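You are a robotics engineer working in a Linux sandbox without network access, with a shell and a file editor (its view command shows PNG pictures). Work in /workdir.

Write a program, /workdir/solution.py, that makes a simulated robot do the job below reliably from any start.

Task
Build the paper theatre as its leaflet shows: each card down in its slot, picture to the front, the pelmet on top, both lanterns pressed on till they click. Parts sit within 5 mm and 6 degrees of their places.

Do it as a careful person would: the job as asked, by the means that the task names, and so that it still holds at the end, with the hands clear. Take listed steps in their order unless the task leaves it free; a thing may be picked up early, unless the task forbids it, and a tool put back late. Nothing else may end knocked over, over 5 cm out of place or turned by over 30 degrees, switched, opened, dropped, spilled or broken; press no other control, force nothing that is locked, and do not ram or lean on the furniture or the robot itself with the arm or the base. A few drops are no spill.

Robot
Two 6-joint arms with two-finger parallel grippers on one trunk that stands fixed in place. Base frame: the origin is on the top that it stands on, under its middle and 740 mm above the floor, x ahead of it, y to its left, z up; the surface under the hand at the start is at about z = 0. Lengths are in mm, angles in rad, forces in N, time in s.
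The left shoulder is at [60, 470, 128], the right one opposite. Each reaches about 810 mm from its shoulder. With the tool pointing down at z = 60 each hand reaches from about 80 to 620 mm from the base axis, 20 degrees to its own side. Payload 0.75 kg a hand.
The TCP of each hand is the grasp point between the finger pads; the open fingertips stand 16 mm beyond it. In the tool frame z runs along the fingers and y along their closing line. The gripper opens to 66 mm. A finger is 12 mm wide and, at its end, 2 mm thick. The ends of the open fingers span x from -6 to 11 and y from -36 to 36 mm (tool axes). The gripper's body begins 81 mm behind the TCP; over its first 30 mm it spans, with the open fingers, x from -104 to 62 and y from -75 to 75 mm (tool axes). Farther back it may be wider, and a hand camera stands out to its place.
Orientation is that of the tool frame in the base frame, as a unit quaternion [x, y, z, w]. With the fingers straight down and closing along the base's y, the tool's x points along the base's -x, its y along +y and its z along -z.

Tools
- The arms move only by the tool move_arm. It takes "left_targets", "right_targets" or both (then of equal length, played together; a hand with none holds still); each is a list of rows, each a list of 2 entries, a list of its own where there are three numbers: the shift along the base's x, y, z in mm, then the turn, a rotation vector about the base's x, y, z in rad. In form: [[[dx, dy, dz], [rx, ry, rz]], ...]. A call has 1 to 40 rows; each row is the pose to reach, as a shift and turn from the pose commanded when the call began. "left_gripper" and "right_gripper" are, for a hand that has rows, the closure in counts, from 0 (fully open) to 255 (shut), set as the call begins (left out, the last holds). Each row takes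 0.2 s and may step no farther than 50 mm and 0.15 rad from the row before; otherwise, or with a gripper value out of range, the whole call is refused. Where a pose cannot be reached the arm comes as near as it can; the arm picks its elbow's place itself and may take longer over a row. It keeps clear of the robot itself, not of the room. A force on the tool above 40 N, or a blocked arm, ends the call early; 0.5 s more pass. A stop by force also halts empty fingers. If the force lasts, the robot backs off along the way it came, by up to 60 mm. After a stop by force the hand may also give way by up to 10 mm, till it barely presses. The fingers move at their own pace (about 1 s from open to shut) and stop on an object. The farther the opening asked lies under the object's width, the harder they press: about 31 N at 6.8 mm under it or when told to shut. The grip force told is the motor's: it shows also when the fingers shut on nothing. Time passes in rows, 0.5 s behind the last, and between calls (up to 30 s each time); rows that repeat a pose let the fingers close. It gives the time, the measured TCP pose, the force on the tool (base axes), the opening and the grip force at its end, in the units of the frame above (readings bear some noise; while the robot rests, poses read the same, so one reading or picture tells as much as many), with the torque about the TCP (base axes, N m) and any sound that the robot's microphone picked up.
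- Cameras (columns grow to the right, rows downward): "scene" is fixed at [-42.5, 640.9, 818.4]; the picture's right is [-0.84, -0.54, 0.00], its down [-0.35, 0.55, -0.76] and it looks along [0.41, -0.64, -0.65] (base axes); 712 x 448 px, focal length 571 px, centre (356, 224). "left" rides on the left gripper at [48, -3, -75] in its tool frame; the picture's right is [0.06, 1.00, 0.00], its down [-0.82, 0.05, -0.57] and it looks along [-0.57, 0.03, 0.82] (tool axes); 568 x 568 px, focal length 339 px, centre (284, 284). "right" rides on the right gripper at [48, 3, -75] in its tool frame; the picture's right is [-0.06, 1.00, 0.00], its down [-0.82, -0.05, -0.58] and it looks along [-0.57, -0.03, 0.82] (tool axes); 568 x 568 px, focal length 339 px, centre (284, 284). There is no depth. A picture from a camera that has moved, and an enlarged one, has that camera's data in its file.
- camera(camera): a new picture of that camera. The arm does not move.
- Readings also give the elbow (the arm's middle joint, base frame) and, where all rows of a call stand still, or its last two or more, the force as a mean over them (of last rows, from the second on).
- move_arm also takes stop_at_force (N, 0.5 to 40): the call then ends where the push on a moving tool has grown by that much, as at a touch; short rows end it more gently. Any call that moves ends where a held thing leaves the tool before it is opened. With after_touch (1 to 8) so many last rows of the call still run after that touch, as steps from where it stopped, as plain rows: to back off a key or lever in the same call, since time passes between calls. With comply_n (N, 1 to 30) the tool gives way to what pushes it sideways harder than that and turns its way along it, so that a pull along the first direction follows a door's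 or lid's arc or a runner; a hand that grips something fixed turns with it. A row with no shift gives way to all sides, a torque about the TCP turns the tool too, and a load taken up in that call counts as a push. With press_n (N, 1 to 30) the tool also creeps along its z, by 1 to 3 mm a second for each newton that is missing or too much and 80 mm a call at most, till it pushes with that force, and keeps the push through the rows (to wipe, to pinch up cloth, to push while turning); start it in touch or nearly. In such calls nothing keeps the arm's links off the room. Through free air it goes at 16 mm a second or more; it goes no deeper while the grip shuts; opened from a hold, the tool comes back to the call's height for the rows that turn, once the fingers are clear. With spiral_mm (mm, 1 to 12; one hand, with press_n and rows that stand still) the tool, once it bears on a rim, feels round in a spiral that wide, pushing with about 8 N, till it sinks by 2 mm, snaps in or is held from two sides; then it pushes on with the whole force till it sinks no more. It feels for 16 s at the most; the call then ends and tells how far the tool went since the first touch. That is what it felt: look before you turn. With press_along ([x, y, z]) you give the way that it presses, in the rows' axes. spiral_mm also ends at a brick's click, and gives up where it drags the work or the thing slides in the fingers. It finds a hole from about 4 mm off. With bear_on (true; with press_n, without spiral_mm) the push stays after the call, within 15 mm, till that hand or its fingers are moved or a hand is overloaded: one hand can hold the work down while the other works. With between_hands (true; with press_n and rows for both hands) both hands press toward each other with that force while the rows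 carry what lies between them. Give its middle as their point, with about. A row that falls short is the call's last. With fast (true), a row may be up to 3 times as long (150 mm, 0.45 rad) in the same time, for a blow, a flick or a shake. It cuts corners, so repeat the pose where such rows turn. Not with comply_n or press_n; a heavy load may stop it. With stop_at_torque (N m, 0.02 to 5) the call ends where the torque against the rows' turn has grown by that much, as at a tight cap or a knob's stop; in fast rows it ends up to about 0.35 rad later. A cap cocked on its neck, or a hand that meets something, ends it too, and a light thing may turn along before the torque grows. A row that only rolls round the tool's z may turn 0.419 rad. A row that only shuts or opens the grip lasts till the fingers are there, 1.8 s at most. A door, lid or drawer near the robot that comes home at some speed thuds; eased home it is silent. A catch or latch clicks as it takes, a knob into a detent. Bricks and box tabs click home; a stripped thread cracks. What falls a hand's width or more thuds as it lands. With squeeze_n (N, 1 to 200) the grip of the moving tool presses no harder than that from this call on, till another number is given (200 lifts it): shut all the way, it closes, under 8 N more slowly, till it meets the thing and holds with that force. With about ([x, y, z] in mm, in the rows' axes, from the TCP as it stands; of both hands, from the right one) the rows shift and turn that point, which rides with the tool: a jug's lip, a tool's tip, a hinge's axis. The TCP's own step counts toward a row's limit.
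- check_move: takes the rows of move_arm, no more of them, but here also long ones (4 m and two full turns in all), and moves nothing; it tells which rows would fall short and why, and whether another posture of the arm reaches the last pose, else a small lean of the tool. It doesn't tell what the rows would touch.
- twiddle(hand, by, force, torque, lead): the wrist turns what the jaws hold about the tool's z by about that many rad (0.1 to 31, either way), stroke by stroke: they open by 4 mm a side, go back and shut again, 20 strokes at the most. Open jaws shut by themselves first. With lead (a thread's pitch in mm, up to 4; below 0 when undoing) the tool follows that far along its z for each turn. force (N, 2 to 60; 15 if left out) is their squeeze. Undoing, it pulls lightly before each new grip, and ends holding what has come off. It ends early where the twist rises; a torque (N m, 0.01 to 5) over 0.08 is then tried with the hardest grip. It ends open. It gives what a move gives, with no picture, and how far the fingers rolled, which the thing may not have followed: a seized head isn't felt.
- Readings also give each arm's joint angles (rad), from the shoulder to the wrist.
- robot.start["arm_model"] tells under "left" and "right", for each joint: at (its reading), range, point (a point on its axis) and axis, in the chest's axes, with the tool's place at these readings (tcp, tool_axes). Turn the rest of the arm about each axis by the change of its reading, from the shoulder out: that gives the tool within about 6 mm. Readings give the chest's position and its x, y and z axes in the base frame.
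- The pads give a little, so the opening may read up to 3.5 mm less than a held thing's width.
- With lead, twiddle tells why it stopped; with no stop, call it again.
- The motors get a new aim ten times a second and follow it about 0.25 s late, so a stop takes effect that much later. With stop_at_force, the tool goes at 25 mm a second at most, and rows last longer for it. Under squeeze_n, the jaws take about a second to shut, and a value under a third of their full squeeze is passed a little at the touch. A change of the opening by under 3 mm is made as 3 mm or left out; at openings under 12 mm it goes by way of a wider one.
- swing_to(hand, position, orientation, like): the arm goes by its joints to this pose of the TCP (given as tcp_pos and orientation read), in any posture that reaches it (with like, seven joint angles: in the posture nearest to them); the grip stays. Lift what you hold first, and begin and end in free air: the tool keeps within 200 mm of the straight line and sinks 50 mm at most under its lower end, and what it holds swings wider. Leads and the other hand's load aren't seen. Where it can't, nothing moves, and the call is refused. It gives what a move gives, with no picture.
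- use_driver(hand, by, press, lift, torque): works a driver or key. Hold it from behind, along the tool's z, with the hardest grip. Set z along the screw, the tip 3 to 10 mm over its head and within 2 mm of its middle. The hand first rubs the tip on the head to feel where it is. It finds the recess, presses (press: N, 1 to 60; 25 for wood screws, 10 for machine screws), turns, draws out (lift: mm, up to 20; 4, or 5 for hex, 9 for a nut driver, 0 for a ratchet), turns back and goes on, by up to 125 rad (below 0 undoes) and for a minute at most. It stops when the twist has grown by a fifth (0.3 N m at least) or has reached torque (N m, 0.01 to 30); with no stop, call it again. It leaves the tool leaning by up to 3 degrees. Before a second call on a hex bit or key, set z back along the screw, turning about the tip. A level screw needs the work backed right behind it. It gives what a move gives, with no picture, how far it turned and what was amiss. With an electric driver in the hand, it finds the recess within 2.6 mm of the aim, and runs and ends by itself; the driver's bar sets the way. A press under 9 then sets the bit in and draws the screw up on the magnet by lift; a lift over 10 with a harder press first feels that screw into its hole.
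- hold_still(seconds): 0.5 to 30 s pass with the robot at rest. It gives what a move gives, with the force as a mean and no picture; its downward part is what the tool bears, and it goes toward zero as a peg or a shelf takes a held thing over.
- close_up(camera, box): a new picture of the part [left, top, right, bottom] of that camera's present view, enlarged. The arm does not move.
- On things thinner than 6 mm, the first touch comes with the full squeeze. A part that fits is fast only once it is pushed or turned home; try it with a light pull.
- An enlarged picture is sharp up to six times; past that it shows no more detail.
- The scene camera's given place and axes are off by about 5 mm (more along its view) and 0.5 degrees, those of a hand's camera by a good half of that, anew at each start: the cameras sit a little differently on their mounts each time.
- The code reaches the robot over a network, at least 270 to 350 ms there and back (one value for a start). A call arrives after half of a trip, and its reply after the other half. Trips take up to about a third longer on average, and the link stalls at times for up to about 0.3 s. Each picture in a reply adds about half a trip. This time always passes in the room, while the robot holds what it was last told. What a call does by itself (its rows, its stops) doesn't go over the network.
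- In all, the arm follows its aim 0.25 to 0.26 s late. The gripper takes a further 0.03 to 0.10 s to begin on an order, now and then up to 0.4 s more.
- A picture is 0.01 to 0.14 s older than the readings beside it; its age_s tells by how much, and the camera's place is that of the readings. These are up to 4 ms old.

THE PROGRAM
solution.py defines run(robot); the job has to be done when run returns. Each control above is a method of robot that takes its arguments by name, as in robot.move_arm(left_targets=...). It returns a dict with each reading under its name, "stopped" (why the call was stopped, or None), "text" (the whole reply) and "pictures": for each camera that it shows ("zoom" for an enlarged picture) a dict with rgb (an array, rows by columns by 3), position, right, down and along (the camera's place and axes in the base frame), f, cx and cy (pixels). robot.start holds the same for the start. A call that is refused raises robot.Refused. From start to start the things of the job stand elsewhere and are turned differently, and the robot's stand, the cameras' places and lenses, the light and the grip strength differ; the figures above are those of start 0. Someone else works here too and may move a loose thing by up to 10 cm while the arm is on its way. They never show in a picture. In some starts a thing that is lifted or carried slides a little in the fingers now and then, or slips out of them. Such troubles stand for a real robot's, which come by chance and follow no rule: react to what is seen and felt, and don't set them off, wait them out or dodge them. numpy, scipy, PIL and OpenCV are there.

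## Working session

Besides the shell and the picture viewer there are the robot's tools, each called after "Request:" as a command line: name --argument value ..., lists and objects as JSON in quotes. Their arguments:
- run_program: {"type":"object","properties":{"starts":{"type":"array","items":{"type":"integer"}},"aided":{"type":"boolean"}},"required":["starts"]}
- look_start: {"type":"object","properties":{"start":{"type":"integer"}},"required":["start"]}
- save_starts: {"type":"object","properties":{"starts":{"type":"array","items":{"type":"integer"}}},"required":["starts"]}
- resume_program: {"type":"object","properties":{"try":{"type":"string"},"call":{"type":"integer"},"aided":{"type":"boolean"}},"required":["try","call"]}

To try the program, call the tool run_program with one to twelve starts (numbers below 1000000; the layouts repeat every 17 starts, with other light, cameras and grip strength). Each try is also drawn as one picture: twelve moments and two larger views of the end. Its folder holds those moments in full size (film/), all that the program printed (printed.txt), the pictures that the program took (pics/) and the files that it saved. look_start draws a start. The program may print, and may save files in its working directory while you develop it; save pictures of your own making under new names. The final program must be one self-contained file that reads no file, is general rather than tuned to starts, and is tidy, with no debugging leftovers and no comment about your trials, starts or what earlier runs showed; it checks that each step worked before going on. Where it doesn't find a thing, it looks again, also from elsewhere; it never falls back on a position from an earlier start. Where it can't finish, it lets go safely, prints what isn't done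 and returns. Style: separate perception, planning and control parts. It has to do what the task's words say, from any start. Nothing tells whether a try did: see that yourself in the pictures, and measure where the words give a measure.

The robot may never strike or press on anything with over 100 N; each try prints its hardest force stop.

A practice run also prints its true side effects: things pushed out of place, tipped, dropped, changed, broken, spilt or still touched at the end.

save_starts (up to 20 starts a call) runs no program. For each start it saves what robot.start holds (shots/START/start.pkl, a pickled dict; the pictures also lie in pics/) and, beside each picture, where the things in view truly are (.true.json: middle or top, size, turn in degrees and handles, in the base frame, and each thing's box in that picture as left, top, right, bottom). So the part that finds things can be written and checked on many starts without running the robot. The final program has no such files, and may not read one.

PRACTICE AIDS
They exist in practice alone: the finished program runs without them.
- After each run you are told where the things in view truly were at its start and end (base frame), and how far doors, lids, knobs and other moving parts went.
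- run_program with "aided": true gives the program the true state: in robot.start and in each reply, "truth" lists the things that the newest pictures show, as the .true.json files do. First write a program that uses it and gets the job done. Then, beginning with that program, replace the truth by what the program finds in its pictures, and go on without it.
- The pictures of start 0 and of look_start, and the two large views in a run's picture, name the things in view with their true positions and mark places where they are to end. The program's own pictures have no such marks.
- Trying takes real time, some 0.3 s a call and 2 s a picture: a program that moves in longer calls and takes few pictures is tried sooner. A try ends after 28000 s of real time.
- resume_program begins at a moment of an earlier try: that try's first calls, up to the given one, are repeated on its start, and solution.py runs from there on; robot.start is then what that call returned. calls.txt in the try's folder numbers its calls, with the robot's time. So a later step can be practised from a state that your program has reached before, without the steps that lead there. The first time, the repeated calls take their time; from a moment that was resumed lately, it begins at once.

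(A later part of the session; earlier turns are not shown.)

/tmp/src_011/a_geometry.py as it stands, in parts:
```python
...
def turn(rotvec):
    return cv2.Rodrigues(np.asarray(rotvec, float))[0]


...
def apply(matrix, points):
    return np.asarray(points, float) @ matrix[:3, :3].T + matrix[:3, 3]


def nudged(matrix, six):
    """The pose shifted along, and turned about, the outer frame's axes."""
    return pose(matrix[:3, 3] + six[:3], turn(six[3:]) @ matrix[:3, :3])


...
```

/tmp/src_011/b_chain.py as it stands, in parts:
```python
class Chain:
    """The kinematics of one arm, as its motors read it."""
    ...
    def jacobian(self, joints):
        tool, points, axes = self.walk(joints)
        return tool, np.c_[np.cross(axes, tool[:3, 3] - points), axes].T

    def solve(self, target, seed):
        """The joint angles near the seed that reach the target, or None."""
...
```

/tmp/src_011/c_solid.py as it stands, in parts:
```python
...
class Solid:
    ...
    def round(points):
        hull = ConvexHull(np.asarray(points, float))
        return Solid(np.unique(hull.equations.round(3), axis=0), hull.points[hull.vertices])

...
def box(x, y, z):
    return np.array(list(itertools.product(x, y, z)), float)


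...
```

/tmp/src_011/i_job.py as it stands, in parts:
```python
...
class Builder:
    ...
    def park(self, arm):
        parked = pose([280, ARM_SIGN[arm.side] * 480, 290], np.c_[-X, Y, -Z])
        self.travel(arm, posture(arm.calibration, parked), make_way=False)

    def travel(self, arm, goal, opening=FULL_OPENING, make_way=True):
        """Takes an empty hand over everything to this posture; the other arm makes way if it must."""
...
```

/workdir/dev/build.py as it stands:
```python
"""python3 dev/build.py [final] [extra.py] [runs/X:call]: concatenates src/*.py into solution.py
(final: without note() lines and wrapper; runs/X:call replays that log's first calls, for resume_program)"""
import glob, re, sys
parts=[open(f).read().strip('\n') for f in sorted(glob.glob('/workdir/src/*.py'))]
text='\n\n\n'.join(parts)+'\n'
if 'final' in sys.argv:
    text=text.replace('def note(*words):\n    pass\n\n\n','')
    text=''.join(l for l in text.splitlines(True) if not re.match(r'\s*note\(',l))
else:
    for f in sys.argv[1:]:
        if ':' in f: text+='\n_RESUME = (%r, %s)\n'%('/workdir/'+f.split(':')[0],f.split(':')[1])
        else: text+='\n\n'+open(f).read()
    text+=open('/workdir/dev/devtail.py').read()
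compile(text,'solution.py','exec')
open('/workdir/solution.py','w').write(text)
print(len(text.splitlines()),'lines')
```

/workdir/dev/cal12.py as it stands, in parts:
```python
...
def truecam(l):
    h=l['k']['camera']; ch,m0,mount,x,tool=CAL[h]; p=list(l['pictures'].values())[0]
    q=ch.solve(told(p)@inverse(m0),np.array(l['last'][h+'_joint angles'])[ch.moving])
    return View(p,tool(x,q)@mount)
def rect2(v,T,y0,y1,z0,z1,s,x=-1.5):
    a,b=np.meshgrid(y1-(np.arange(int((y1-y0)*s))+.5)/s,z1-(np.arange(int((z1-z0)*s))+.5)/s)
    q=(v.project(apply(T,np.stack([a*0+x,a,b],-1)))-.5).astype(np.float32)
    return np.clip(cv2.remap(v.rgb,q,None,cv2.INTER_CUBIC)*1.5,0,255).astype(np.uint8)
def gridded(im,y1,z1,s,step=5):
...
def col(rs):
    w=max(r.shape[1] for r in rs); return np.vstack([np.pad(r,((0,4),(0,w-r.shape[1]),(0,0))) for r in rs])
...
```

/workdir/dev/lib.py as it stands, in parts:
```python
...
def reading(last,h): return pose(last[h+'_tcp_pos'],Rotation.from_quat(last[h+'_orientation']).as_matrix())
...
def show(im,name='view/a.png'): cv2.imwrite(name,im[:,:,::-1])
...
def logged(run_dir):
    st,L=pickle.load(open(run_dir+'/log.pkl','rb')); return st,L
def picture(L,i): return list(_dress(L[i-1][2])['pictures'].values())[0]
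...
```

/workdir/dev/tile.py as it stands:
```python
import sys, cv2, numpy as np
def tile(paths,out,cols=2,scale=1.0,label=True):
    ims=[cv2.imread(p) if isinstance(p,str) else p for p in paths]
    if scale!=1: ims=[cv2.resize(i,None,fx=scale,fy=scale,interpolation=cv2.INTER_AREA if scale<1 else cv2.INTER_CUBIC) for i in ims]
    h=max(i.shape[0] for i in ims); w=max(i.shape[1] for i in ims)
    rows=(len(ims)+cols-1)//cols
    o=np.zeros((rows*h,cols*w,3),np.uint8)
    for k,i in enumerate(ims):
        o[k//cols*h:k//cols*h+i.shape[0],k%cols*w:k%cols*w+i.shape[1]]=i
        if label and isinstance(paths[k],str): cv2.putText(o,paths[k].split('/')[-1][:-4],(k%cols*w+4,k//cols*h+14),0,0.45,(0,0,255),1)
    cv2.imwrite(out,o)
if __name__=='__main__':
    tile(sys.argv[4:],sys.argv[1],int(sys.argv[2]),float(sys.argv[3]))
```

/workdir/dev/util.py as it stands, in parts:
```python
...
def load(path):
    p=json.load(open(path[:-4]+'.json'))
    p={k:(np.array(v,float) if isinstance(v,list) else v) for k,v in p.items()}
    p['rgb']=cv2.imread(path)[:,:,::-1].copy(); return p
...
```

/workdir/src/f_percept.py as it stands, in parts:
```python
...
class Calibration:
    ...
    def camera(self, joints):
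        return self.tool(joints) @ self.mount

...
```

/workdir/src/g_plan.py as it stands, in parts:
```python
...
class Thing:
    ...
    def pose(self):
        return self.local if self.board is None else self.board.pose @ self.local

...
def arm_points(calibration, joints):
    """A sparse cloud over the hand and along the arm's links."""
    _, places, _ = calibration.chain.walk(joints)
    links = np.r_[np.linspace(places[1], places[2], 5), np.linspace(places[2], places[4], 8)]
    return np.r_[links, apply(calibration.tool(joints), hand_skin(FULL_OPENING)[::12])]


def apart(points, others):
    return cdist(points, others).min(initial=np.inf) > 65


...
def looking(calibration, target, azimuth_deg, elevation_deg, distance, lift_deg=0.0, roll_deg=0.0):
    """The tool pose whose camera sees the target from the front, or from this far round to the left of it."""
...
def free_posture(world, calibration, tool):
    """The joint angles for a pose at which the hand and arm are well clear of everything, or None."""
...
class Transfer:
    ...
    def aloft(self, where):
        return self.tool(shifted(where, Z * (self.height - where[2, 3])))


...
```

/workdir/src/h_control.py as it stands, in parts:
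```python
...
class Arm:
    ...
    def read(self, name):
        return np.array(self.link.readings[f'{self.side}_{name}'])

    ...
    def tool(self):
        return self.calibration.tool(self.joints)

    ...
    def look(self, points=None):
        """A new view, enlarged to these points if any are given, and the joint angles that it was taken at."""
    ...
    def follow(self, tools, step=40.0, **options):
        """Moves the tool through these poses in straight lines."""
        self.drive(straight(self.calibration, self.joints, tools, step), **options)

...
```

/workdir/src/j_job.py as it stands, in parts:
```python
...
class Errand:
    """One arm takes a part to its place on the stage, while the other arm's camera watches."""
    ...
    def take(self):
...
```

```bash
cd /workdir && ls runs view dev shots | head -120; cat dev/pv.py; cat dev/cal12.py; grep -n "pelmet\|lantern" -i -A8 shots/0/pics/000_scene.true.json | head -60
```

```text
dev:
an2.py
an3.py
an4.py
build.py
c1.pkl
c1.py
c2.py
c3.py
cal.pkl
cal12.py
devtail.py
e1.py
e2.py
e3.py
e4.py
f1.py
f2.py
fake.py
fing.pkl
fing2.pkl
fit0.py
lg.py
lib.py
m1.py
m2.py
m3.py
m4.py
m5.py
p1.py
p2.py
p3.py
pv.py
r1.py
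r2.py
sheet.py
sm.py
t1.py
t2.py
t3.py
t4.py
t5.py
t6.py
tile.py
util.py
x1.py
x2.py
xarm.py
xbase.py
xhead.py

runs:
002_start1
003_start12
004_start12
005_start10
005_start12
006_start12
007_start12
008_start12
009_start12
010_start12
011_start12
012_start12
013_start12
014_start12
015_start12
016_start1
016_start16
016_start4
017_start1
018_start1
019_start1
019_start16
019_start4
019_start7
020_start1
021_start1

shots:
0
1
10
11
12
13
14
15
16
2
3
4
5
6
7
8
9

view:
a.png
b.png
cards.png
sheet0.png
sheet1.png
sheet2.png
"""python3 dev/pv.py run cols scale call...: tiles logged pictures (turned upright) into view/a.png"""
import sys,pickle,cv2,numpy as np
st,L=pickle.load(open(sys.argv[1]+'/log.pkl','rb')); cols=int(sys.argv[2]); k=float(sys.argv[3]); ims=[]
for i in map(int,sys.argv[4:]):
    p=list(L[i-1][2]['pictures'].values())[0]; im=cv2.imdecode(p['rgb'],1)[:,:,::-1]
    if p['down'][2]>0: im=im[::-1,::-1]
    im=cv2.resize(np.clip(im*1.25,0,255).astype(np.uint8),(int(568*k),)*2,interpolation=cv2.INTER_AREA); cv2.putText(im,str(i),(4,16),0,.55,(0,255,0),1); ims.append(im)
ims+=[ims[0]*0]*(-len(ims)%cols)
cv2.imwrite('view/a.png',np.vstack([np.hstack(ims[i:i+cols]) for i in range(0,len(ims),cols)]))
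exec(open('dev/lib.py').read())
OUT=pickle.load(open('dev/c1.pkl','rb')); CAL={}
for h in('right','left'):
    ch,m0,mount,rows=OUT['005_start12',h]
    Wt=[np.linalg.cholesky(np.linalg.inv(r[2]*.1+np.diag(spread(.1,.02)**2))).T for r in rows]
    sp=np.r_[[.07]*6,spread(3,.6),spread(1.5,.3)]
    def tool(x,q,ch=ch): return twist(x[6:12])@ch.forward(q+x[:6])@twist(x[12:])
    x=least_squares(lambda y:np.r_[np.concatenate([w@gap(np.eye(4),inverse(r[1])@tool(y*sp,r[0])@mount) for r,w in zip(rows,Wt)]),y],np.zeros(18)).x*sp
    CAL[h]=(ch,m0,mount,x,tool)
def truecam(l):
    h=l['k']['camera']; ch,m0,mount,x,tool=CAL[h]; p=list(l['pictures'].values())[0]
    q=ch.solve(told(p)@inverse(m0),np.array(l['last'][h+'_joint angles'])[ch.moving])
    return View(p,tool(x,q)@mount)
def rect2(v,T,y0,y1,z0,z1,s,x=-1.5):
    a,b=np.meshgrid(y1-(np.arange(int((y1-y0)*s))+.5)/s,z1-(np.arange(int((z1-z0)*s))+.5)/s)
    q=(v.project(apply(T,np.stack([a*0+x,a,b],-1)))-.5).astype(np.float32)
    return np.clip(cv2.remap(v.rgb,q,None,cv2.INTER_CUBIC)*1.5,0,255).astype(np.uint8)
def gridded(im,y1,z1,s,step=5):
    im=im.copy(); o=im.copy(); H,W=im.shape[:2]
    for y in range(int(np.floor(y1/step))*step,int(y1-W/s),-step):
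        u=int(round((y1-y)*s)); cv2.line(o,(u,0),(u,H),(0,255,255) if y else (255,255,255))
    for z in range(int(np.floor(z1/step))*step,int(z1-H/s),-step):
        u=int(round((z1-z)*s)); cv2.line(o,(0,u),(W,u),(0,255,255) if z else (255,255,255))
    im=cv2.addWeighted(im,.72,o,.28,0)
    for y in range(int(np.floor(y1/10))*10,int(y1-W/s),-10): cv2.putText(im,str(y),(int((y1-y)*s)-9,H-3),0,.4,(0,0,255))
    for z in range(int(np.floor(z1/10))*10,int(z1-H/s),-10): cv2.putText(im,str(z),(1,int((z1-z)*s)+4),0,.4,(0,0,255))
    return im
def row(ims):
    h=max(i.shape[0] for i in ims); return np.hstack([np.pad(i,((h-i.shape[0],0),(0,4),(0,0))) for i in ims])
def col(rs):
    w=max(r.shape[1] for r in rs); return np.vstack([np.pad(r,((0,4),(0,w-r.shape[1]),(0,0))) for r in rs])
def rackpose(x,y,lean=0): return pose([x,y,10],turn([0,lean,0]))@pose([0,0,6])
1:{"time_s": 0.0, "things": [{"name": "flower bed card", "centre": [234.0, 128.0, 21.0], "size": [114.0, 3.0, 33.0], "yaw": -90.0, "tilt": 0, "foot_top_z": [4.0, 37.0], "box": [367, 331, 403, 381]}, {"name": "goose card", "centre": [284.0, 58.0, 37.0], "size": [39.0, 3.0, 65.0], "yaw": -90.0, "tilt": 0, "foot_top_z": [4.0, 70.0], "box": [375, 295, 388, 327]}, {"name": "owl card", "centre": [284.0, 198.0, 40.0], "size": [39.0, 3.0, 72.0], "yaw": -90.0, "tilt": 0, "foot_top_z": [4.0, 76.0], "box": [333, 353, 344, 383]}, {"name": "cake card", "centre": [284.0, 128.0, 45.0], "size": [42.0, 3.0, 82.0], "yaw": -90.0, "tilt": 0, "foot_top_z": [4.0, 86.0], "box": [352, 320, 367, 353]}, {"name": "hills card", "centre": [339.0, 128.0, 37.0], "size": [170.0, 3.0, 67.0], "yaw": -90.0, "tilt": 0, "foot_top_z": [4.0, 71.0], "box": [302, 288, 360, 358]}, {"name": "night sky card", "centre": [406.0, 128.0, 69.0], "size": [168.0, 3.0, 130.0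], "yaw": -90.0, "tilt": 2, "foot_top_z": [4.0, 134.0], "box": [265, 243, 331, 350]}, {"name": "blossom tree card", "centre": [338.0, -278.0, 57.0], "size": [38.0, 3.0, 106.0], "yaw": -90.0, "tilt": 2, "foot_top_z": [4.0, 110.0], "box": [434, 173, 446, 213]}, {"name": "blossom tree card", "centre": [341.0, -418.0, 57.0], "size": [38.0, 3.0, 106.0], "yaw": -90.0, "tilt": 2, "foot_top_z": [4.0, 110.0], "box": [460, 142, 470, 181]}, {"name": "fir tree card", "centre": [338.0, -348.0, 60.0], "size": [45.0, 3.0, 112.0], "yaw": -90.0, "tilt": 2, "foot_top_z": [4.0, 116.0], "box": [447, 157, 458, 197]}, {"name": "fir tree card", "centre": [403.0, -423.0, 60.0], "size": [45.0, 3.0, 112.0], "yaw": -90.0, "tilt": 2, "foot_top_z": [4.0, 116.0], "box": [436, 133, 446, 172]}, {"name": "curtain card", "centre": [402.0, -350.0, 71.0], "size": [38.0, 3.0, 134.0], "yaw": -90.0, "tilt": 2, "foot_top_z": [4.0, 138.0], "box": [422, 136, 436, 188]}, {"name": "curtain card", "centre": [406.0, -265.0, 71.0], "size": [38.0, 3.0, 134.0], "yaw": -90.0, "tilt": 2, "foot_top_z": [4.0, 138.0], "box": [405, 152, 415, 204]}, {"name": "red pelmet", "centre": [284.0, -348.0, 25.0], "size": [200.0, 11.0, 42.0], "yaw": -90.0, "tilt": 0, "foot_top_z": [4.0, 46.0], "box": [451, 174, 493, 227]}, {"name": "yellow lantern", "centre": [250.0, -316.0, 27.0], "size": [16.0, 16.0, 21.0], "yaw": -82.0, "tilt": 0, "foot_top_z": [16.0, 37.0], "box": [478, 206, 486, 217]}, {"name": "yellow lantern", "centre": [245.0, -402.0, 24.0], "size": [16.0, 16.0, 21.0], "yaw": 172.0, "tilt": 90, "foot_top_z": [16.0, 32.0], "box": [493, 187, 504, 196]}, {"name": "spacer strip", "centre": [362.0, 450.0, 15.0], "size": [20.0, 58.0, 4.0], "yaw": -90.0, "tilt": 0, "foot_top_z": [13.0, 17.0]}]}
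```

View /workdir/start0/pics/000_scene.png

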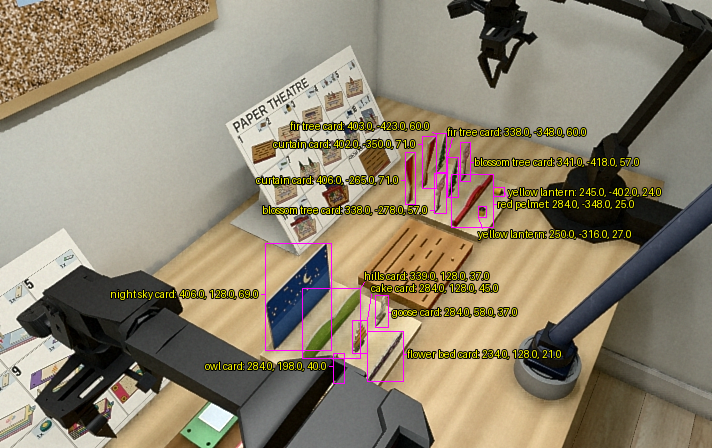

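```bash
cd /workdir && cat runs/021_start1/printed.txt | head -20; cat runs/021_start1/notes.txt | tail -20 | cut -c1-200; ls runs/021_start1 runs/021_start1/pics | head -60; python3 - <<'E'
import pickle
L=pickle.load(open('runs/008_start12/log.pkl','rb'))
for i,l in enumerate(L): print(i,l.get('tag'),end='; ')
E
```

```text
right
9.8
90 0 170 49
110 -5 170 51
125 5 200 53
[18] calibrate right [ 305.79 -116.14   22.  ] [1.77 2.53 1.87 1.65 1.3  1.61 2.11]
[34] calibrate left [ 295.19 -113.34   22.  ] [4.06 5.08 2.79 3.96 4.5  4.58 2.87]
[36] rack 0 [327.97 121.99  16.36] 0.88
[38] rack 1 [ 320.54 -354.52   16.58] 0.80
[38] plan flower bed left tilt 24.00 76.00
[38] plan pelmet right tilt 0.00 66.00
[41]     glide [  1.55  -0.25 -10.25   0.07  -0.92  -0.41]
[42]     glide [ 2.07  1.14 -6.47  0.26 -0.3  -0.37]
[43]     glide [ 0.57  0.21 -1.37  0.22 -0.32 -0.43]
[44] gripped 9.80 [ 0.3   0.45 -1.01 -0.02 -0.41  0.05]
runs/021_start1:
calls.txt
film
film.png
log.pkl
notes.txt
pics
printed.txt
solution.py

runs/021_start1/pics:
056_right.json
056_right.png
068_right.json
068_right.png
070_zoom.json
070_zoom.png
073_zoom.json
073_zoom.png
075_zoom.json
075_zoom.pngTraceback (most recent call last):
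  File "<stdin>", line 3, in <module>
AttributeError: 'str' object has no attribute 'get'
```

```bash
cd /workdir && cat > dev/x1.py <<'E'
def _after(builder, frames):
    crew, world = builder.crew, builder.world
    e = Errand(crew, world.pelmet, pose([-60, 0, 150])); arm, viewer, transfer = e.arm, e.viewer, e.transfer
    print(arm.side); start = world.pelmet.pose
    crew.park(viewer)
    e.take(); print(arm.opening)
    transfer.height = 260
    arm.follow([transfer.aloft(start)], step=30, rest=3)
    for tilt in (70, 60, 50):
        w = pose([260, -130, 300], turn(X * np.radians(tilt)))
        try: arm.follow([transfer.tool(w)], step=30, rest=3); break
        except Trouble as t: print(t)
    print(np.round(e.held, 2))
    for az, el, yy in ((90, 0, 0), (90, 0, 80), (90, -5, -80), (70, 0, 80), (25, 0, 0), (10, 10, 0)):
        target = apply(e.held, [0, yy, 3])
        for d in (170, 200, 240, 280, 330):
            j = free_posture(world, viewer.calibration, looking(viewer.calibration, target, az, el, d, 8))
            if j is not None and apart(arm_points(viewer.calibration, j), arm_points(arm.calibration, arm.joints)):
                try: crew.travel(viewer, j, make_way=False)
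                except Trouble as t: print(t); continue
                r = 35 if yy else 115
                viewer.look(target + box([-r, r], [-r, r], [-r, r]) * 0.8); print(az, el, d, len(_LOG)); break
E
python3 dev/build.py dev/x1.py runs/019_start1:38
```

```text
1524 lines
```

Request:
resume_program --try "019_start1" --call 38

```text
start 1: the program ran to its end; ended at 190 s after 17 calls; force stops 0; side effects: pt pelmet is still touched; picture: runs/022_start1/film.png
truly, at the start (base frame, mm): flower bed card middle [234.0, 128.0, 21.0], turned -90.0 degrees; goose card middle [284.0, 58.0, 37.0], turned -90.0 degrees; owl card middle [284.0, 198.0, 40.0], turned -90.0 degrees; cake card middle [284.0, 128.0, 45.0], turned -90.0 degrees; hills card middle [339.0, 128.0, 37.0], turned -90.0 degrees; night sky card middle [406.0, 128.0, 69.0], turned -90.0 degrees; blossom tree card middle [338.0, -278.0, 57.0], turned -90.0 degrees; blossom tree card middle [341.0, -418.0, 57.0], turned -90.0 degrees; fir tree card middle [338.0, -348.0, 60.0], turned -90.0 degrees; fir tree card middle [403.0, -423.0, 60.0], turned -90.0 degrees; curtain card middle [402.0, -350.0, 71.0], turned -90.0 degrees; curtain card middle [406.0, -265.0, 71.0], turned -90.0 degrees; red pelmet middle [284.0, -348.0, 25.0], turned -90.0 degrees; yellow lantern middle [234.0, -327.0, 27.0], turned -102.0 degrees; yellow lantern middle [250.0, -391.0, 27.0], turned -97.0 degrees; theatre stage middle [299.0, -110.0, 15.0], turned -90.0 degrees
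truly, at the end (base frame, mm): flower bed card middle [234.0, 128.0, 21.0], turned -90.0 degrees; goose card middle [284.0, 58.0, 37.0], turned -90.0 degrees; owl card middle [284.0, 198.0, 40.0], turned -90.0 degrees; cake card middle [284.0, 128.0, 45.0], turned -90.0 degrees; hills card middle [339.0, 128.0, 37.0], turned -90.0 degrees; night sky card middle [406.0, 128.0, 69.0], turned -90.0 degrees; blossom tree card middle [338.0, -278.0, 57.0], turned -90.0 degrees; blossom tree card middle [341.0, -418.0, 57.0], turned -90.0 degrees; fir tree card middle [338.0, -348.0, 60.0], turned -90.0 degrees; fir tree card middle [403.0, -423.0, 60.0], turned -90.0 degrees; curtain card middle [402.0, -350.0, 71.0], turned -90.0 degrees; red pelmet middle [253.0, -133.0, 294.0], turned -92.0 degrees; yellow lantern middle [234.0, -327.0, 27.0], turned -102.0 degrees; yellow lantern middle [250.0, -391.0, 27.0], turned -97.0 degrees; theatre stage middle [299.0, -110.0, 15.0], turned -90.0 degrees; theatre leaflet middle [539.0, -53.0, 133.0], turned -91.0 degrees
right
9.8
[[   1.      0.01    0.01  258.65]
 [   0.      0.35   -0.94 -130.4 ]
 [  -0.01    0.94    0.35  294.75]
 [   0.      0.      0.      1.  ]]
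90 0 170 49
90 0 170 51
90 -5 170 53
70 0 170 55
```

```bash
cd /workdir && python3 dev/pv.py runs/022_start1 2 1 49 51 53 55
```

```text
(no output)
```

View /workdir/view/a.png

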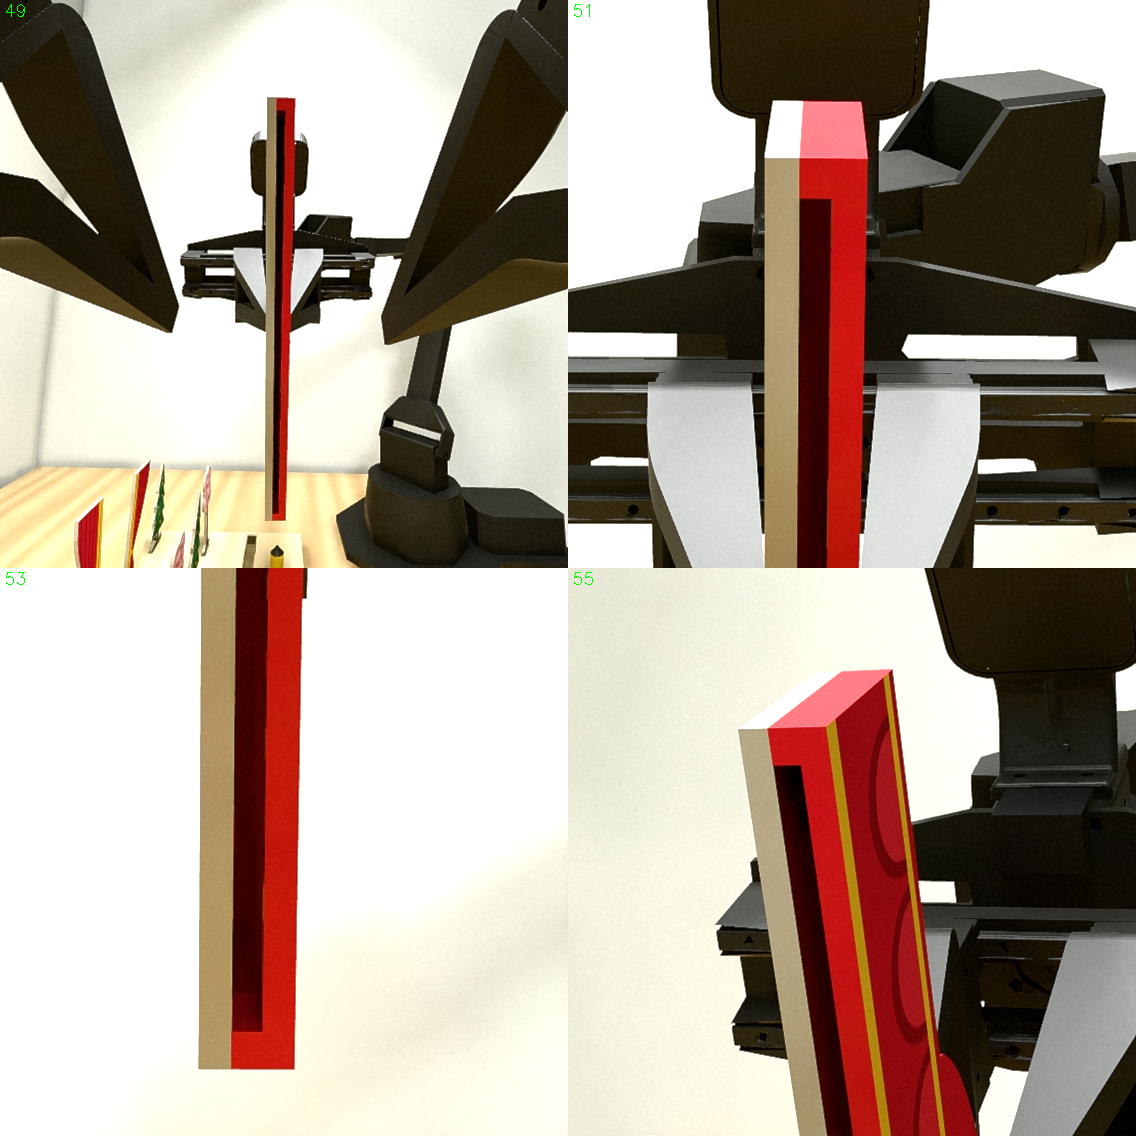

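```bash
cd /workdir && cat > dev/q1.py <<'E'
exec(open('dev/lib.py').read())
st,L=logged('runs/022_start1')
ims=[]
for i,(u,v,w) in ((51,(195,120,130)),(53,(185,400,130)),(55,(165,130,130))):
    p=picture(L,i); im=p['rgb']
    if p['down'][2]>0: im=im[::-1,::-1]
    c=im[v:v+w,u:u+w].astype(float)
    c=(255*(c/255)**0.55).astype(np.uint8)
    ims.append(cv2.resize(c,None,fx=3.5,fy=3.5,interpolation=cv2.INTER_CUBIC)); print(i,p['f'],p['position'])
    row={51:300,53:350,55:240}[i]
    print(im[row,u:u+w:2,0].tolist())
show(np.hstack(ims))
E
python3 dev/q1.py
```

```text
51 1367.1 [254.7  61.4 370.7]
[16, 147, 140, 142, 147, 147, 142, 142, 144, 145, 146, 143, 145, 146, 145, 145, 142, 143, 55, 38, 42, 39, 40, 39, 41, 42, 43, 47, 42, 46, 45, 43, 46, 69, 153, 159, 166, 165, 163, 165, 166, 163, 167, 167, 165, 165, 165, 163, 164, 162, 158, 73, 20, 15, 16, 15, 17, 16, 18, 16, 17, 16, 15, 16, 15]
53 1396.8 [252.1   9.2 207.6]
[233, 236, 229, 228, 232, 231, 234, 162, 140, 143, 140, 142, 144, 141, 142, 143, 143, 145, 142, 145, 141, 142, 145, 150, 67, 41, 47, 42, 42, 42, 39, 42, 46, 43, 45, 45, 49, 54, 55, 128, 155, 160, 158, 159, 156, 159, 160, 160, 158, 159, 160, 160, 160, 162, 161, 135, 246, 226, 224, 225, 228, 225, 225, 227, 225]
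55 1276.6 [201.   51.9 373.5]
[198, 195, 198, 197, 196, 197, 201, 198, 209, 144, 150, 149, 147, 145, 148, 147, 147, 146, 145, 148, 145, 146, 149, 84, 40, 37, 33, 31, 29, 27, 23, 17, 12, 13, 9, 4, 16, 126, 160, 165, 159, 160, 160, 160, 159, 159, 159, 160, 159, 159, 160, 152, 160, 139, 139, 136, 144, 117, 111, 118, 112, 117, 115, 115, 115]
```

View /workdir/view/a.png

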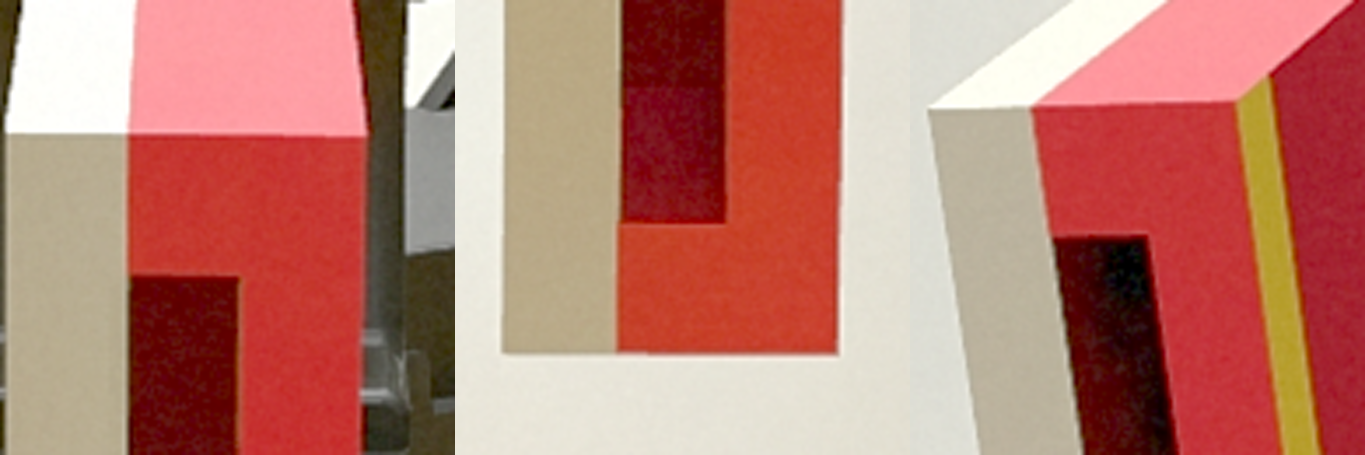

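```bash
cd /workdir
cat > dev/q2.py <<'E'
exec(open('dev/cal12.py').read())
D=pickle.load(open('runs/008_start12/log.pkl','rb'))
print(type(D), list(D.keys()) if isinstance(D,dict) else len(D))
L=D['log'] if isinstance(D,dict) and 'log' in D else D
ims=[]
for i in (10,21,26,9,20,25):
    l=L[i]; p=list(l['pictures'].values())[0]; im=p['rgb']
    if im.ndim==1: im=cv2.imdecode(im,1)
    if p['down'][2]>0: im=im[::-1,::-1]
    ims.append(cv2.resize(np.clip(im*1.2,0,255).astype(np.uint8),(450,450),interpolation=cv2.INTER_AREA))
show(np.vstack([np.hstack(ims[:3]),np.hstack(ims[3:])]))
E
python3 dev/q2.py
```

```text
<class 'dict'> ['log', 'start']
```

View /workdir/view/a.png

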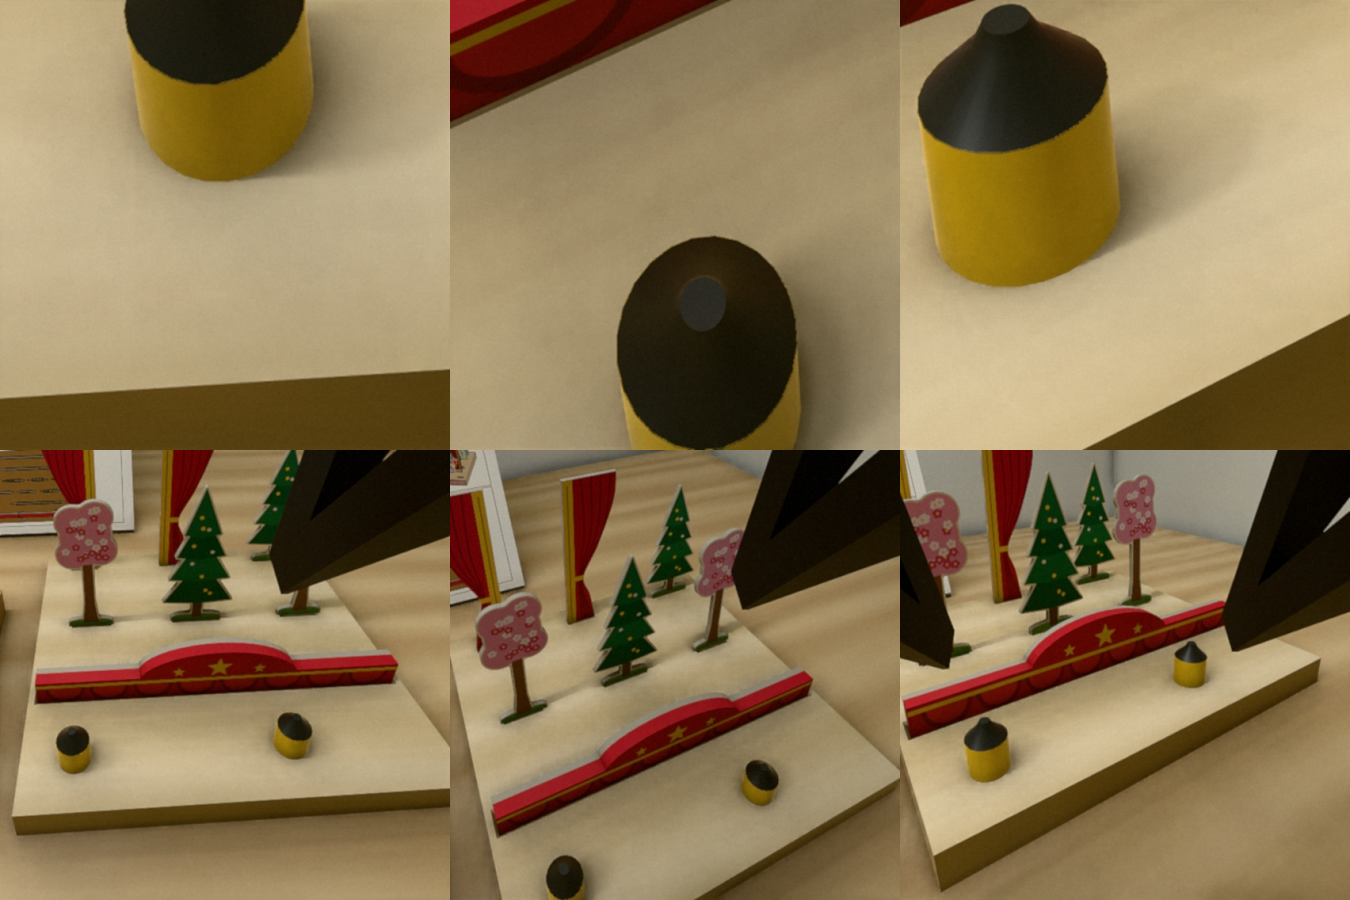

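```bash
cd /workdir && python3 - <<'E'
import json,glob
for s in range(17):
    T={}
    for f in glob.glob(f'shots/{s}/pics/*.true.json'):
        for t in json.load(open(f))['things']: T[(t['name'],tuple(t['centre']))]=t
    pel=[t for t in T.values() if 'pelmet' in t['name']][0]['centre']
    rack=(pel[0]+35,pel[1])
    print(s,'rack',rack,[((t['centre'][0]-rack[0],t['centre'][1]-rack[1],t['centre'][2]),t['yaw'],t['tilt']) for t in T.values() if 'lantern' in t['name']], sorted({t['name'] for t in T.values() if 'card' not in t['name'] and 'lantern' not in t['name'] and 'pelmet' not in t['name']}))
E
```

```text
0 rack (319.0, -348.0) [((-69.0, 32.0, 27.0), -82.0, 0), ((-74.0, -54.0, 24.0), 172.0, 90)] ['spacer strip']
1 rack (319.0, -348.0) [((-85.0, 21.0, 27.0), -102.0, 0), ((-69.0, -43.0, 27.0), -97.0, 0)] ['theatre stage']
2 rack (319.0, -298.0) [((-96.0, 45.0, 24.0), -69.0, 90), ((-85.0, -78.0, 27.0), -82.0, 0)] ['theatre stage']
3 rack (269.0, -348.0) [((-79.0, 58.0, 27.0), -98.0, 0), ((-76.0, -6.0, 27.0), -86.0, 0)] ['theatre stage']
4 rack (269.0, -398.0) [((-82.0, 48.0, 27.0), -111.0, 0), ((-81.0, -38.0, 24.0), 177.0, 90)] ['album leaflet']
5 rack (269.0, -298.0) [((-79.0, 6.0, 27.0), -97.0, 0), ((-75.0, -53.0, 27.0), -102.0, 0)] ['theatre leaflet', 'theatre stage']
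6 rack (319.0, -398.0) [((-83.0, 37.0, 27.0), -95.0, 0), ((-78.0, -62.0, 27.0), -109.0, 0)] ['spacer strip']
7 rack (319.0, -298.0) [((-72.0, 14.0, 27.0), -101.0, 0), ((-87.0, -64.0, 27.0), -85.0, 0)] ['theatre leaflet']
8 rack (319.0, -298.0) [((-90.0, 53.0, 27.0), -100.0, 0), ((-90.0, -22.0, 27.0), -92.0, 0)] ['theatre stage']
9 rack (269.0, -348.0) [((-74.0, 24.0, 27.0), -85.0, 0), ((-88.0, -34.0, 24.0), -97.0, 90)] ['spacer strip']
10 rack (269.0, -298.0) [((-80.0, 72.0, 27.0), -105.0, 0), ((-86.0, -28.0, 24.0), 149.0, 90)] ['green album page']
11 rack (319.0, -348.0) [((-71.0, 48.0, 24.0), -86.0, 90), ((-70.0, -8.0, 27.0), -88.0, 0)] ['spacer strip']
12 rack (319.0, -348.0) [((-75.0, 78.0, 27.0), -101.0, 0), ((-75.0, -28.0, 27.0), -86.0, 0)] ['spacer strip']
13 rack (269.0, -348.0) [((-90.0, 78.0, 27.0), -95.0, 0), ((-81.0, -18.0, 27.0), -96.0, 0)] ['spacer strip']
14 rack (319.0, -348.0) [((-83.0, 30.0, 24.0), 106.0, 90), ((-76.0, -35.0, 27.0), -85.0, 0)] ['spacer strip']
15 rack (319.0, -348.0) [((-88.0, 31.0, 24.0), -64.0, 90), ((-76.0, -33.0, 27.0), -114.0, 0)] ['theatre stage']
16 rack (319.0, -298.0) [] ['paper rosette', 'theatre leaflet', 'theatre stage']
```

```bash
cd /workdir && python3 - <<'E'
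import cv2,numpy as np
ims=[cv2.imread(f'shots/{s}/pics/000_scene.png') for s in (2,4,9,14)]
cv2.imwrite('view/a.png',np.vstack([np.hstack(ims[:2]),np.hstack(ims[2:])]))
E
```

```text
(no output)
```

View /workdir/view/a.png

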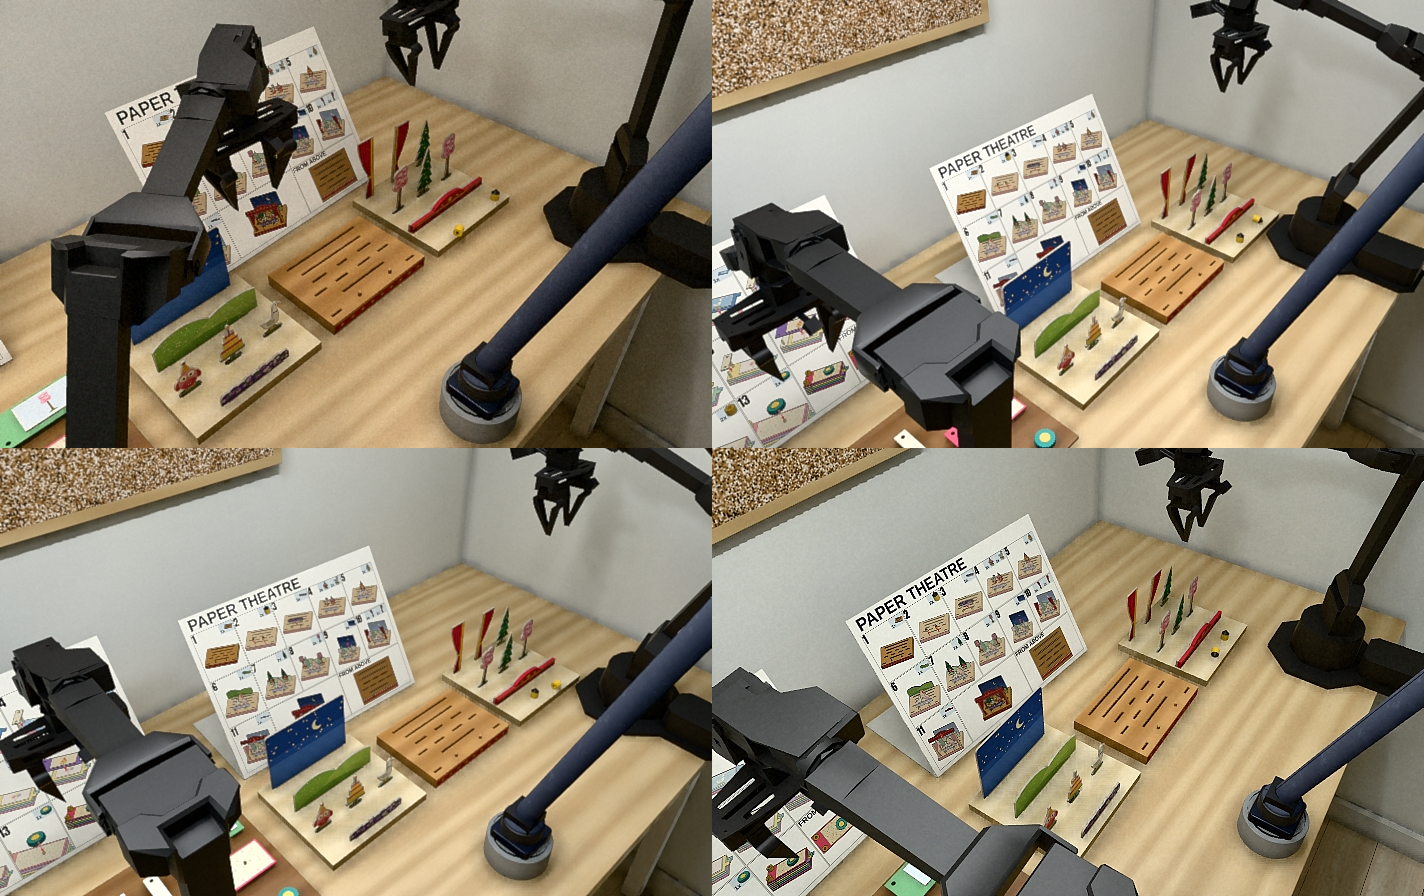

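```bash
cd /workdir && cat > dev/k1.py <<'E'
exec(open('dev/lib.py').read())
for run in ('019_start1','019_start4','019_start7','016_start4','015_start12'):
    st,L=logged('runs/'+run)
    for side in('left','right'):
        ch=Chain(st['arm_model'][side],pose(st['chest position']))
        def q_of(r):
            return ch.solve(reading(r,side),np.array(r[side+'_joint angles'])[ch.moving])
        cmd=reading(st,side); rows=[]
        for name,a,r in L:
            if name!='move_arm' or side+'_targets' not in a: continue
            q=q_of(r)
            if q is None: continue
            if r['stopped'] or 'press_n' in a: cmd=reading(r,side); continue
            cmd=nudged(cmd,np.ravel(a[side+'_targets'][-1]))
            aim=ch.solve(cmd,q)
            if aim is None or len(a[side+'_targets'])<2 or a[side+'_targets'][-1]!=a[side+'_targets'][-2]: continue
            J=ch.jacobian(q)[1]
            tau=J.T@np.r_[np.array(r[side+'_contact_force'])/1000,r[side+'_moment']]
            rows.append(np.r_[aim-q,tau])
        R=np.array(rows)
        if len(R)<30: continue
        out=[]
        for j in range(6):
            x,y=R[:,j],-R[:,6+j]; k,b=np.polyfit(x,y,1); out.append(f'{k:6.1f}({np.corrcoef(x,y)[0,1]:.2f},sd{x.std()*1000:.0f},b{b:.2f})')
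        print(run,side,len(R),' '.join(out))
E
python3 dev/k1.py
```

```text
019_start1 left 136    8.0(0.06,sd6,b0.07)  105.3(0.67,sd20,b2.84)   74.8(0.29,sd13,b1.23)   -3.3(-0.17,sd19,b-0.13)   15.7(0.20,sd21,b0.54)   -0.6(-0.24,sd18,b0.03)
019_start1 right 70   29.3(0.33,sd5,b-0.01)   79.4(0.47,sd19,b2.30)  318.4(0.66,sd8,b3.86)    9.0(0.26,sd7,b0.05)   -2.8(-0.01,sd10,b1.07)    2.3(0.33,sd7,b-0.01)
019_start4 right 198   15.9(0.30,sd9,b0.03)  128.0(0.78,sd12,b1.99)  198.2(0.78,sd8,b1.57)   -9.4(-0.15,sd7,b-0.15)    1.6(0.02,sd9,b-0.09)   -1.4(-0.22,sd10,b0.03)
019_start7 left 127    2.4(0.03,sd7,b0.07)  110.3(0.67,sd20,b2.52)   48.1(0.22,sd14,b1.09)   -0.9(-0.05,sd15,b-0.14)    8.4(0.14,sd21,b0.22)   -0.4(-0.12,sd13,b0.03)
019_start7 right 79    9.8(0.13,sd5,b0.02)   55.3(0.39,sd18,b1.72)  165.5(0.50,sd11,b2.12)   -0.4(-0.02,sd8,b-0.03)   -4.5(-0.03,sd14,b0.82)    1.9(0.37,sd7,b-0.02)
016_start4 right 347   37.3(0.34,sd6,b-0.01)  172.1(0.86,sd19,b0.94)  275.8(0.71,sd8,b2.95)   35.4(0.44,sd7,b0.17)   28.1(0.19,sd10,b0.36)    3.9(0.37,sd8,b-0.02)
015_start12 left 152   19.2(0.09,sd4,b0.02)   64.5(0.39,sd16,b1.24)  210.0(0.63,sd12,b2.87)    2.1(0.06,sd10,b-0.05)  -29.2(-0.13,sd10,b0.21)    0.5(0.09,sd8,b0.03)
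015_start12 right 247   49.3(0.44,sd4,b-0.37)   58.8(0.40,sd15,b1.51)  218.4(0.58,sd9,b1.13)    4.9(0.11,sd5,b0.08)  -37.5(-0.14,sd7,b-0.21)    1.2(0.18,sd6,b-0.02)
```

```bash
cd /workdir && cat > dev/q3.py <<'E'
exec(open('dev/cal12.py').read())
D=pickle.load(open('runs/008_start12/log.pkl','rb')); L=D['log']
rs=[]
for i in (9,25):
    l=L[i]
    for p in l['pictures'].values():
        if p['rgb'].ndim==1: p['rgb']=cv2.imdecode(p['rgb'],1)
    v=truecam(l); print(v.camera[:3,3],v.focal)
    T=pose([284,-348,14])
    rs.append(gridded(rect2(v,T,-110,110,-6,36,6.5,x=-5.5),110,36,6.5))
show(col(rs))
E
python3 dev/q3.py
```

```text
[ 105.48 -288.85  226.37] 575.4
[ 117.77 -235.42  132.34] 516.8
```

View /workdir/view/a.png

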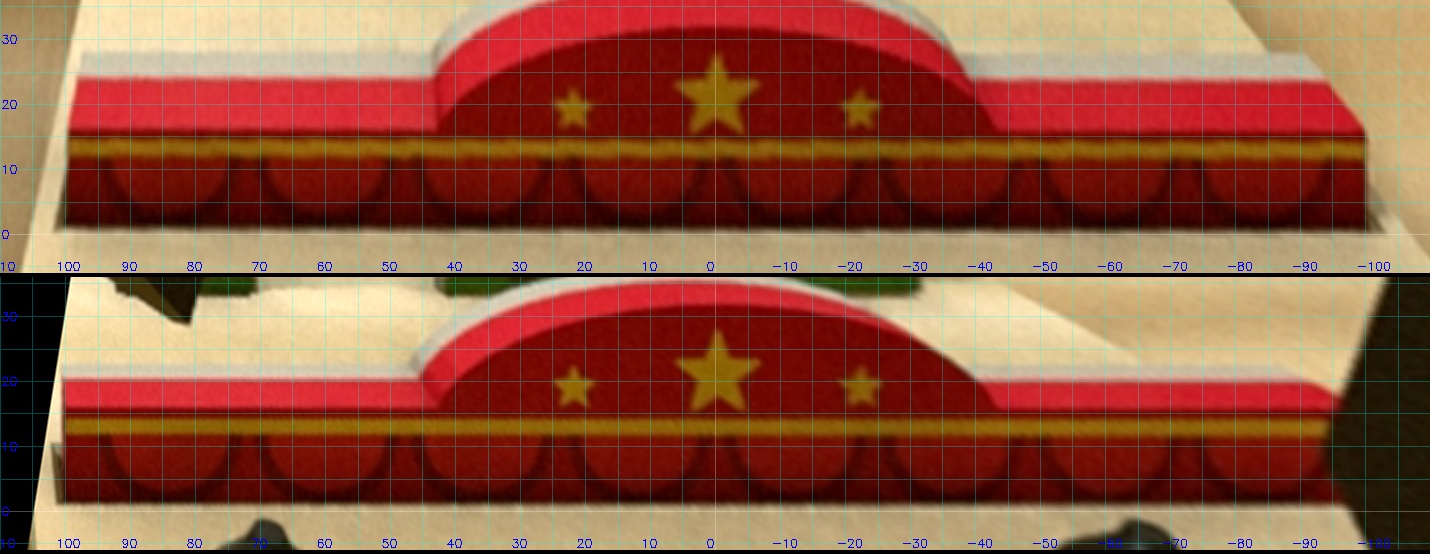

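```bash
cd /workdir && cat > dev/q4.py <<'E'
exec(open('dev/lib.py').read())
import os
ims=[]
for s in range(17):
    st=pickle.load(open(f'shots/{s}/start.pkl','rb'))
    f=f'shots/{s}/pics/000_right.true.json'
    im=st['pictures']['right']['rgb']
    for t in json.load(open(f))['things']:
        if 'lantern' in t['name'] and 'box' in t:
            l,tp,r,b=t['box']; c=((l+r)//2,(tp+b)//2)
            crop=np.pad(im,((30,30),(30,30),(0,0)))[c[1]+6:c[1]+54,c[0]+6:c[0]+54]
            ims.append(cv2.resize(crop,None,fx=3,fy=3,interpolation=cv2.INTER_NEAREST))
            px=crop.reshape(-1,3).astype(float); k=np.argsort(-(px[:,1]-px[:,2]*1.5))[:20]
            print(s,t['tilt'],np.median(px[k],0),px[np.argsort(px[:,0])[:15]].mean(0).round(),np.median(px,0))
ims+=[ims[0]*0]*(-len(ims)%9)
show(np.vstack([np.hstack(ims[i:i+9]) for i in range(0,len(ims),9)]))
E
python3 dev/q4.py
```

```text
0 0 [105.5  82.5  31. ] [24. 16.  3.] [206. 189. 155.]
0 90 [215.5 176.   30. ] [28. 23.  4.] [191. 172. 131.]
1 0 [52.5 38.   8.5] [0. 0. 0.] [167.5 151.  121. ]
1 0 [33. 25.  6.] [29. 21.  6.] [172. 152. 117.]
3 0 [120.  95.  43.] [0. 0. 0.] [158.  142.  110.5]
6 0 [49.  37.   7.5] [0. 0. 0.] [135. 120.  90.]
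7 0 [169.5 135.5  59. ] [29. 18.  2.] [190. 166. 124.]
7 0 [173.  134.   24.5] [34. 24.  3.] [192. 168. 126.]
8 0 [53. 39. 12.] [0. 0. 0.] [147.5 133.  104.5]
8 0 [46.  36.  10.5] [0. 0. 0.] [132. 115.  85.]
9 0 [105.   79.   22.5] [0. 0. 0.] [222. 204. 169.]
9 90 [230.5 187.5  34.5] [0. 0. 0.] [201.  182.  112.5]
14 90 [214.  172.   26.5] [0. 0. 0.] [177. 157. 103.]
14 0 [133.  106.5  38. ] [0. 0. 0.] [146.5 128.   93. ]
```

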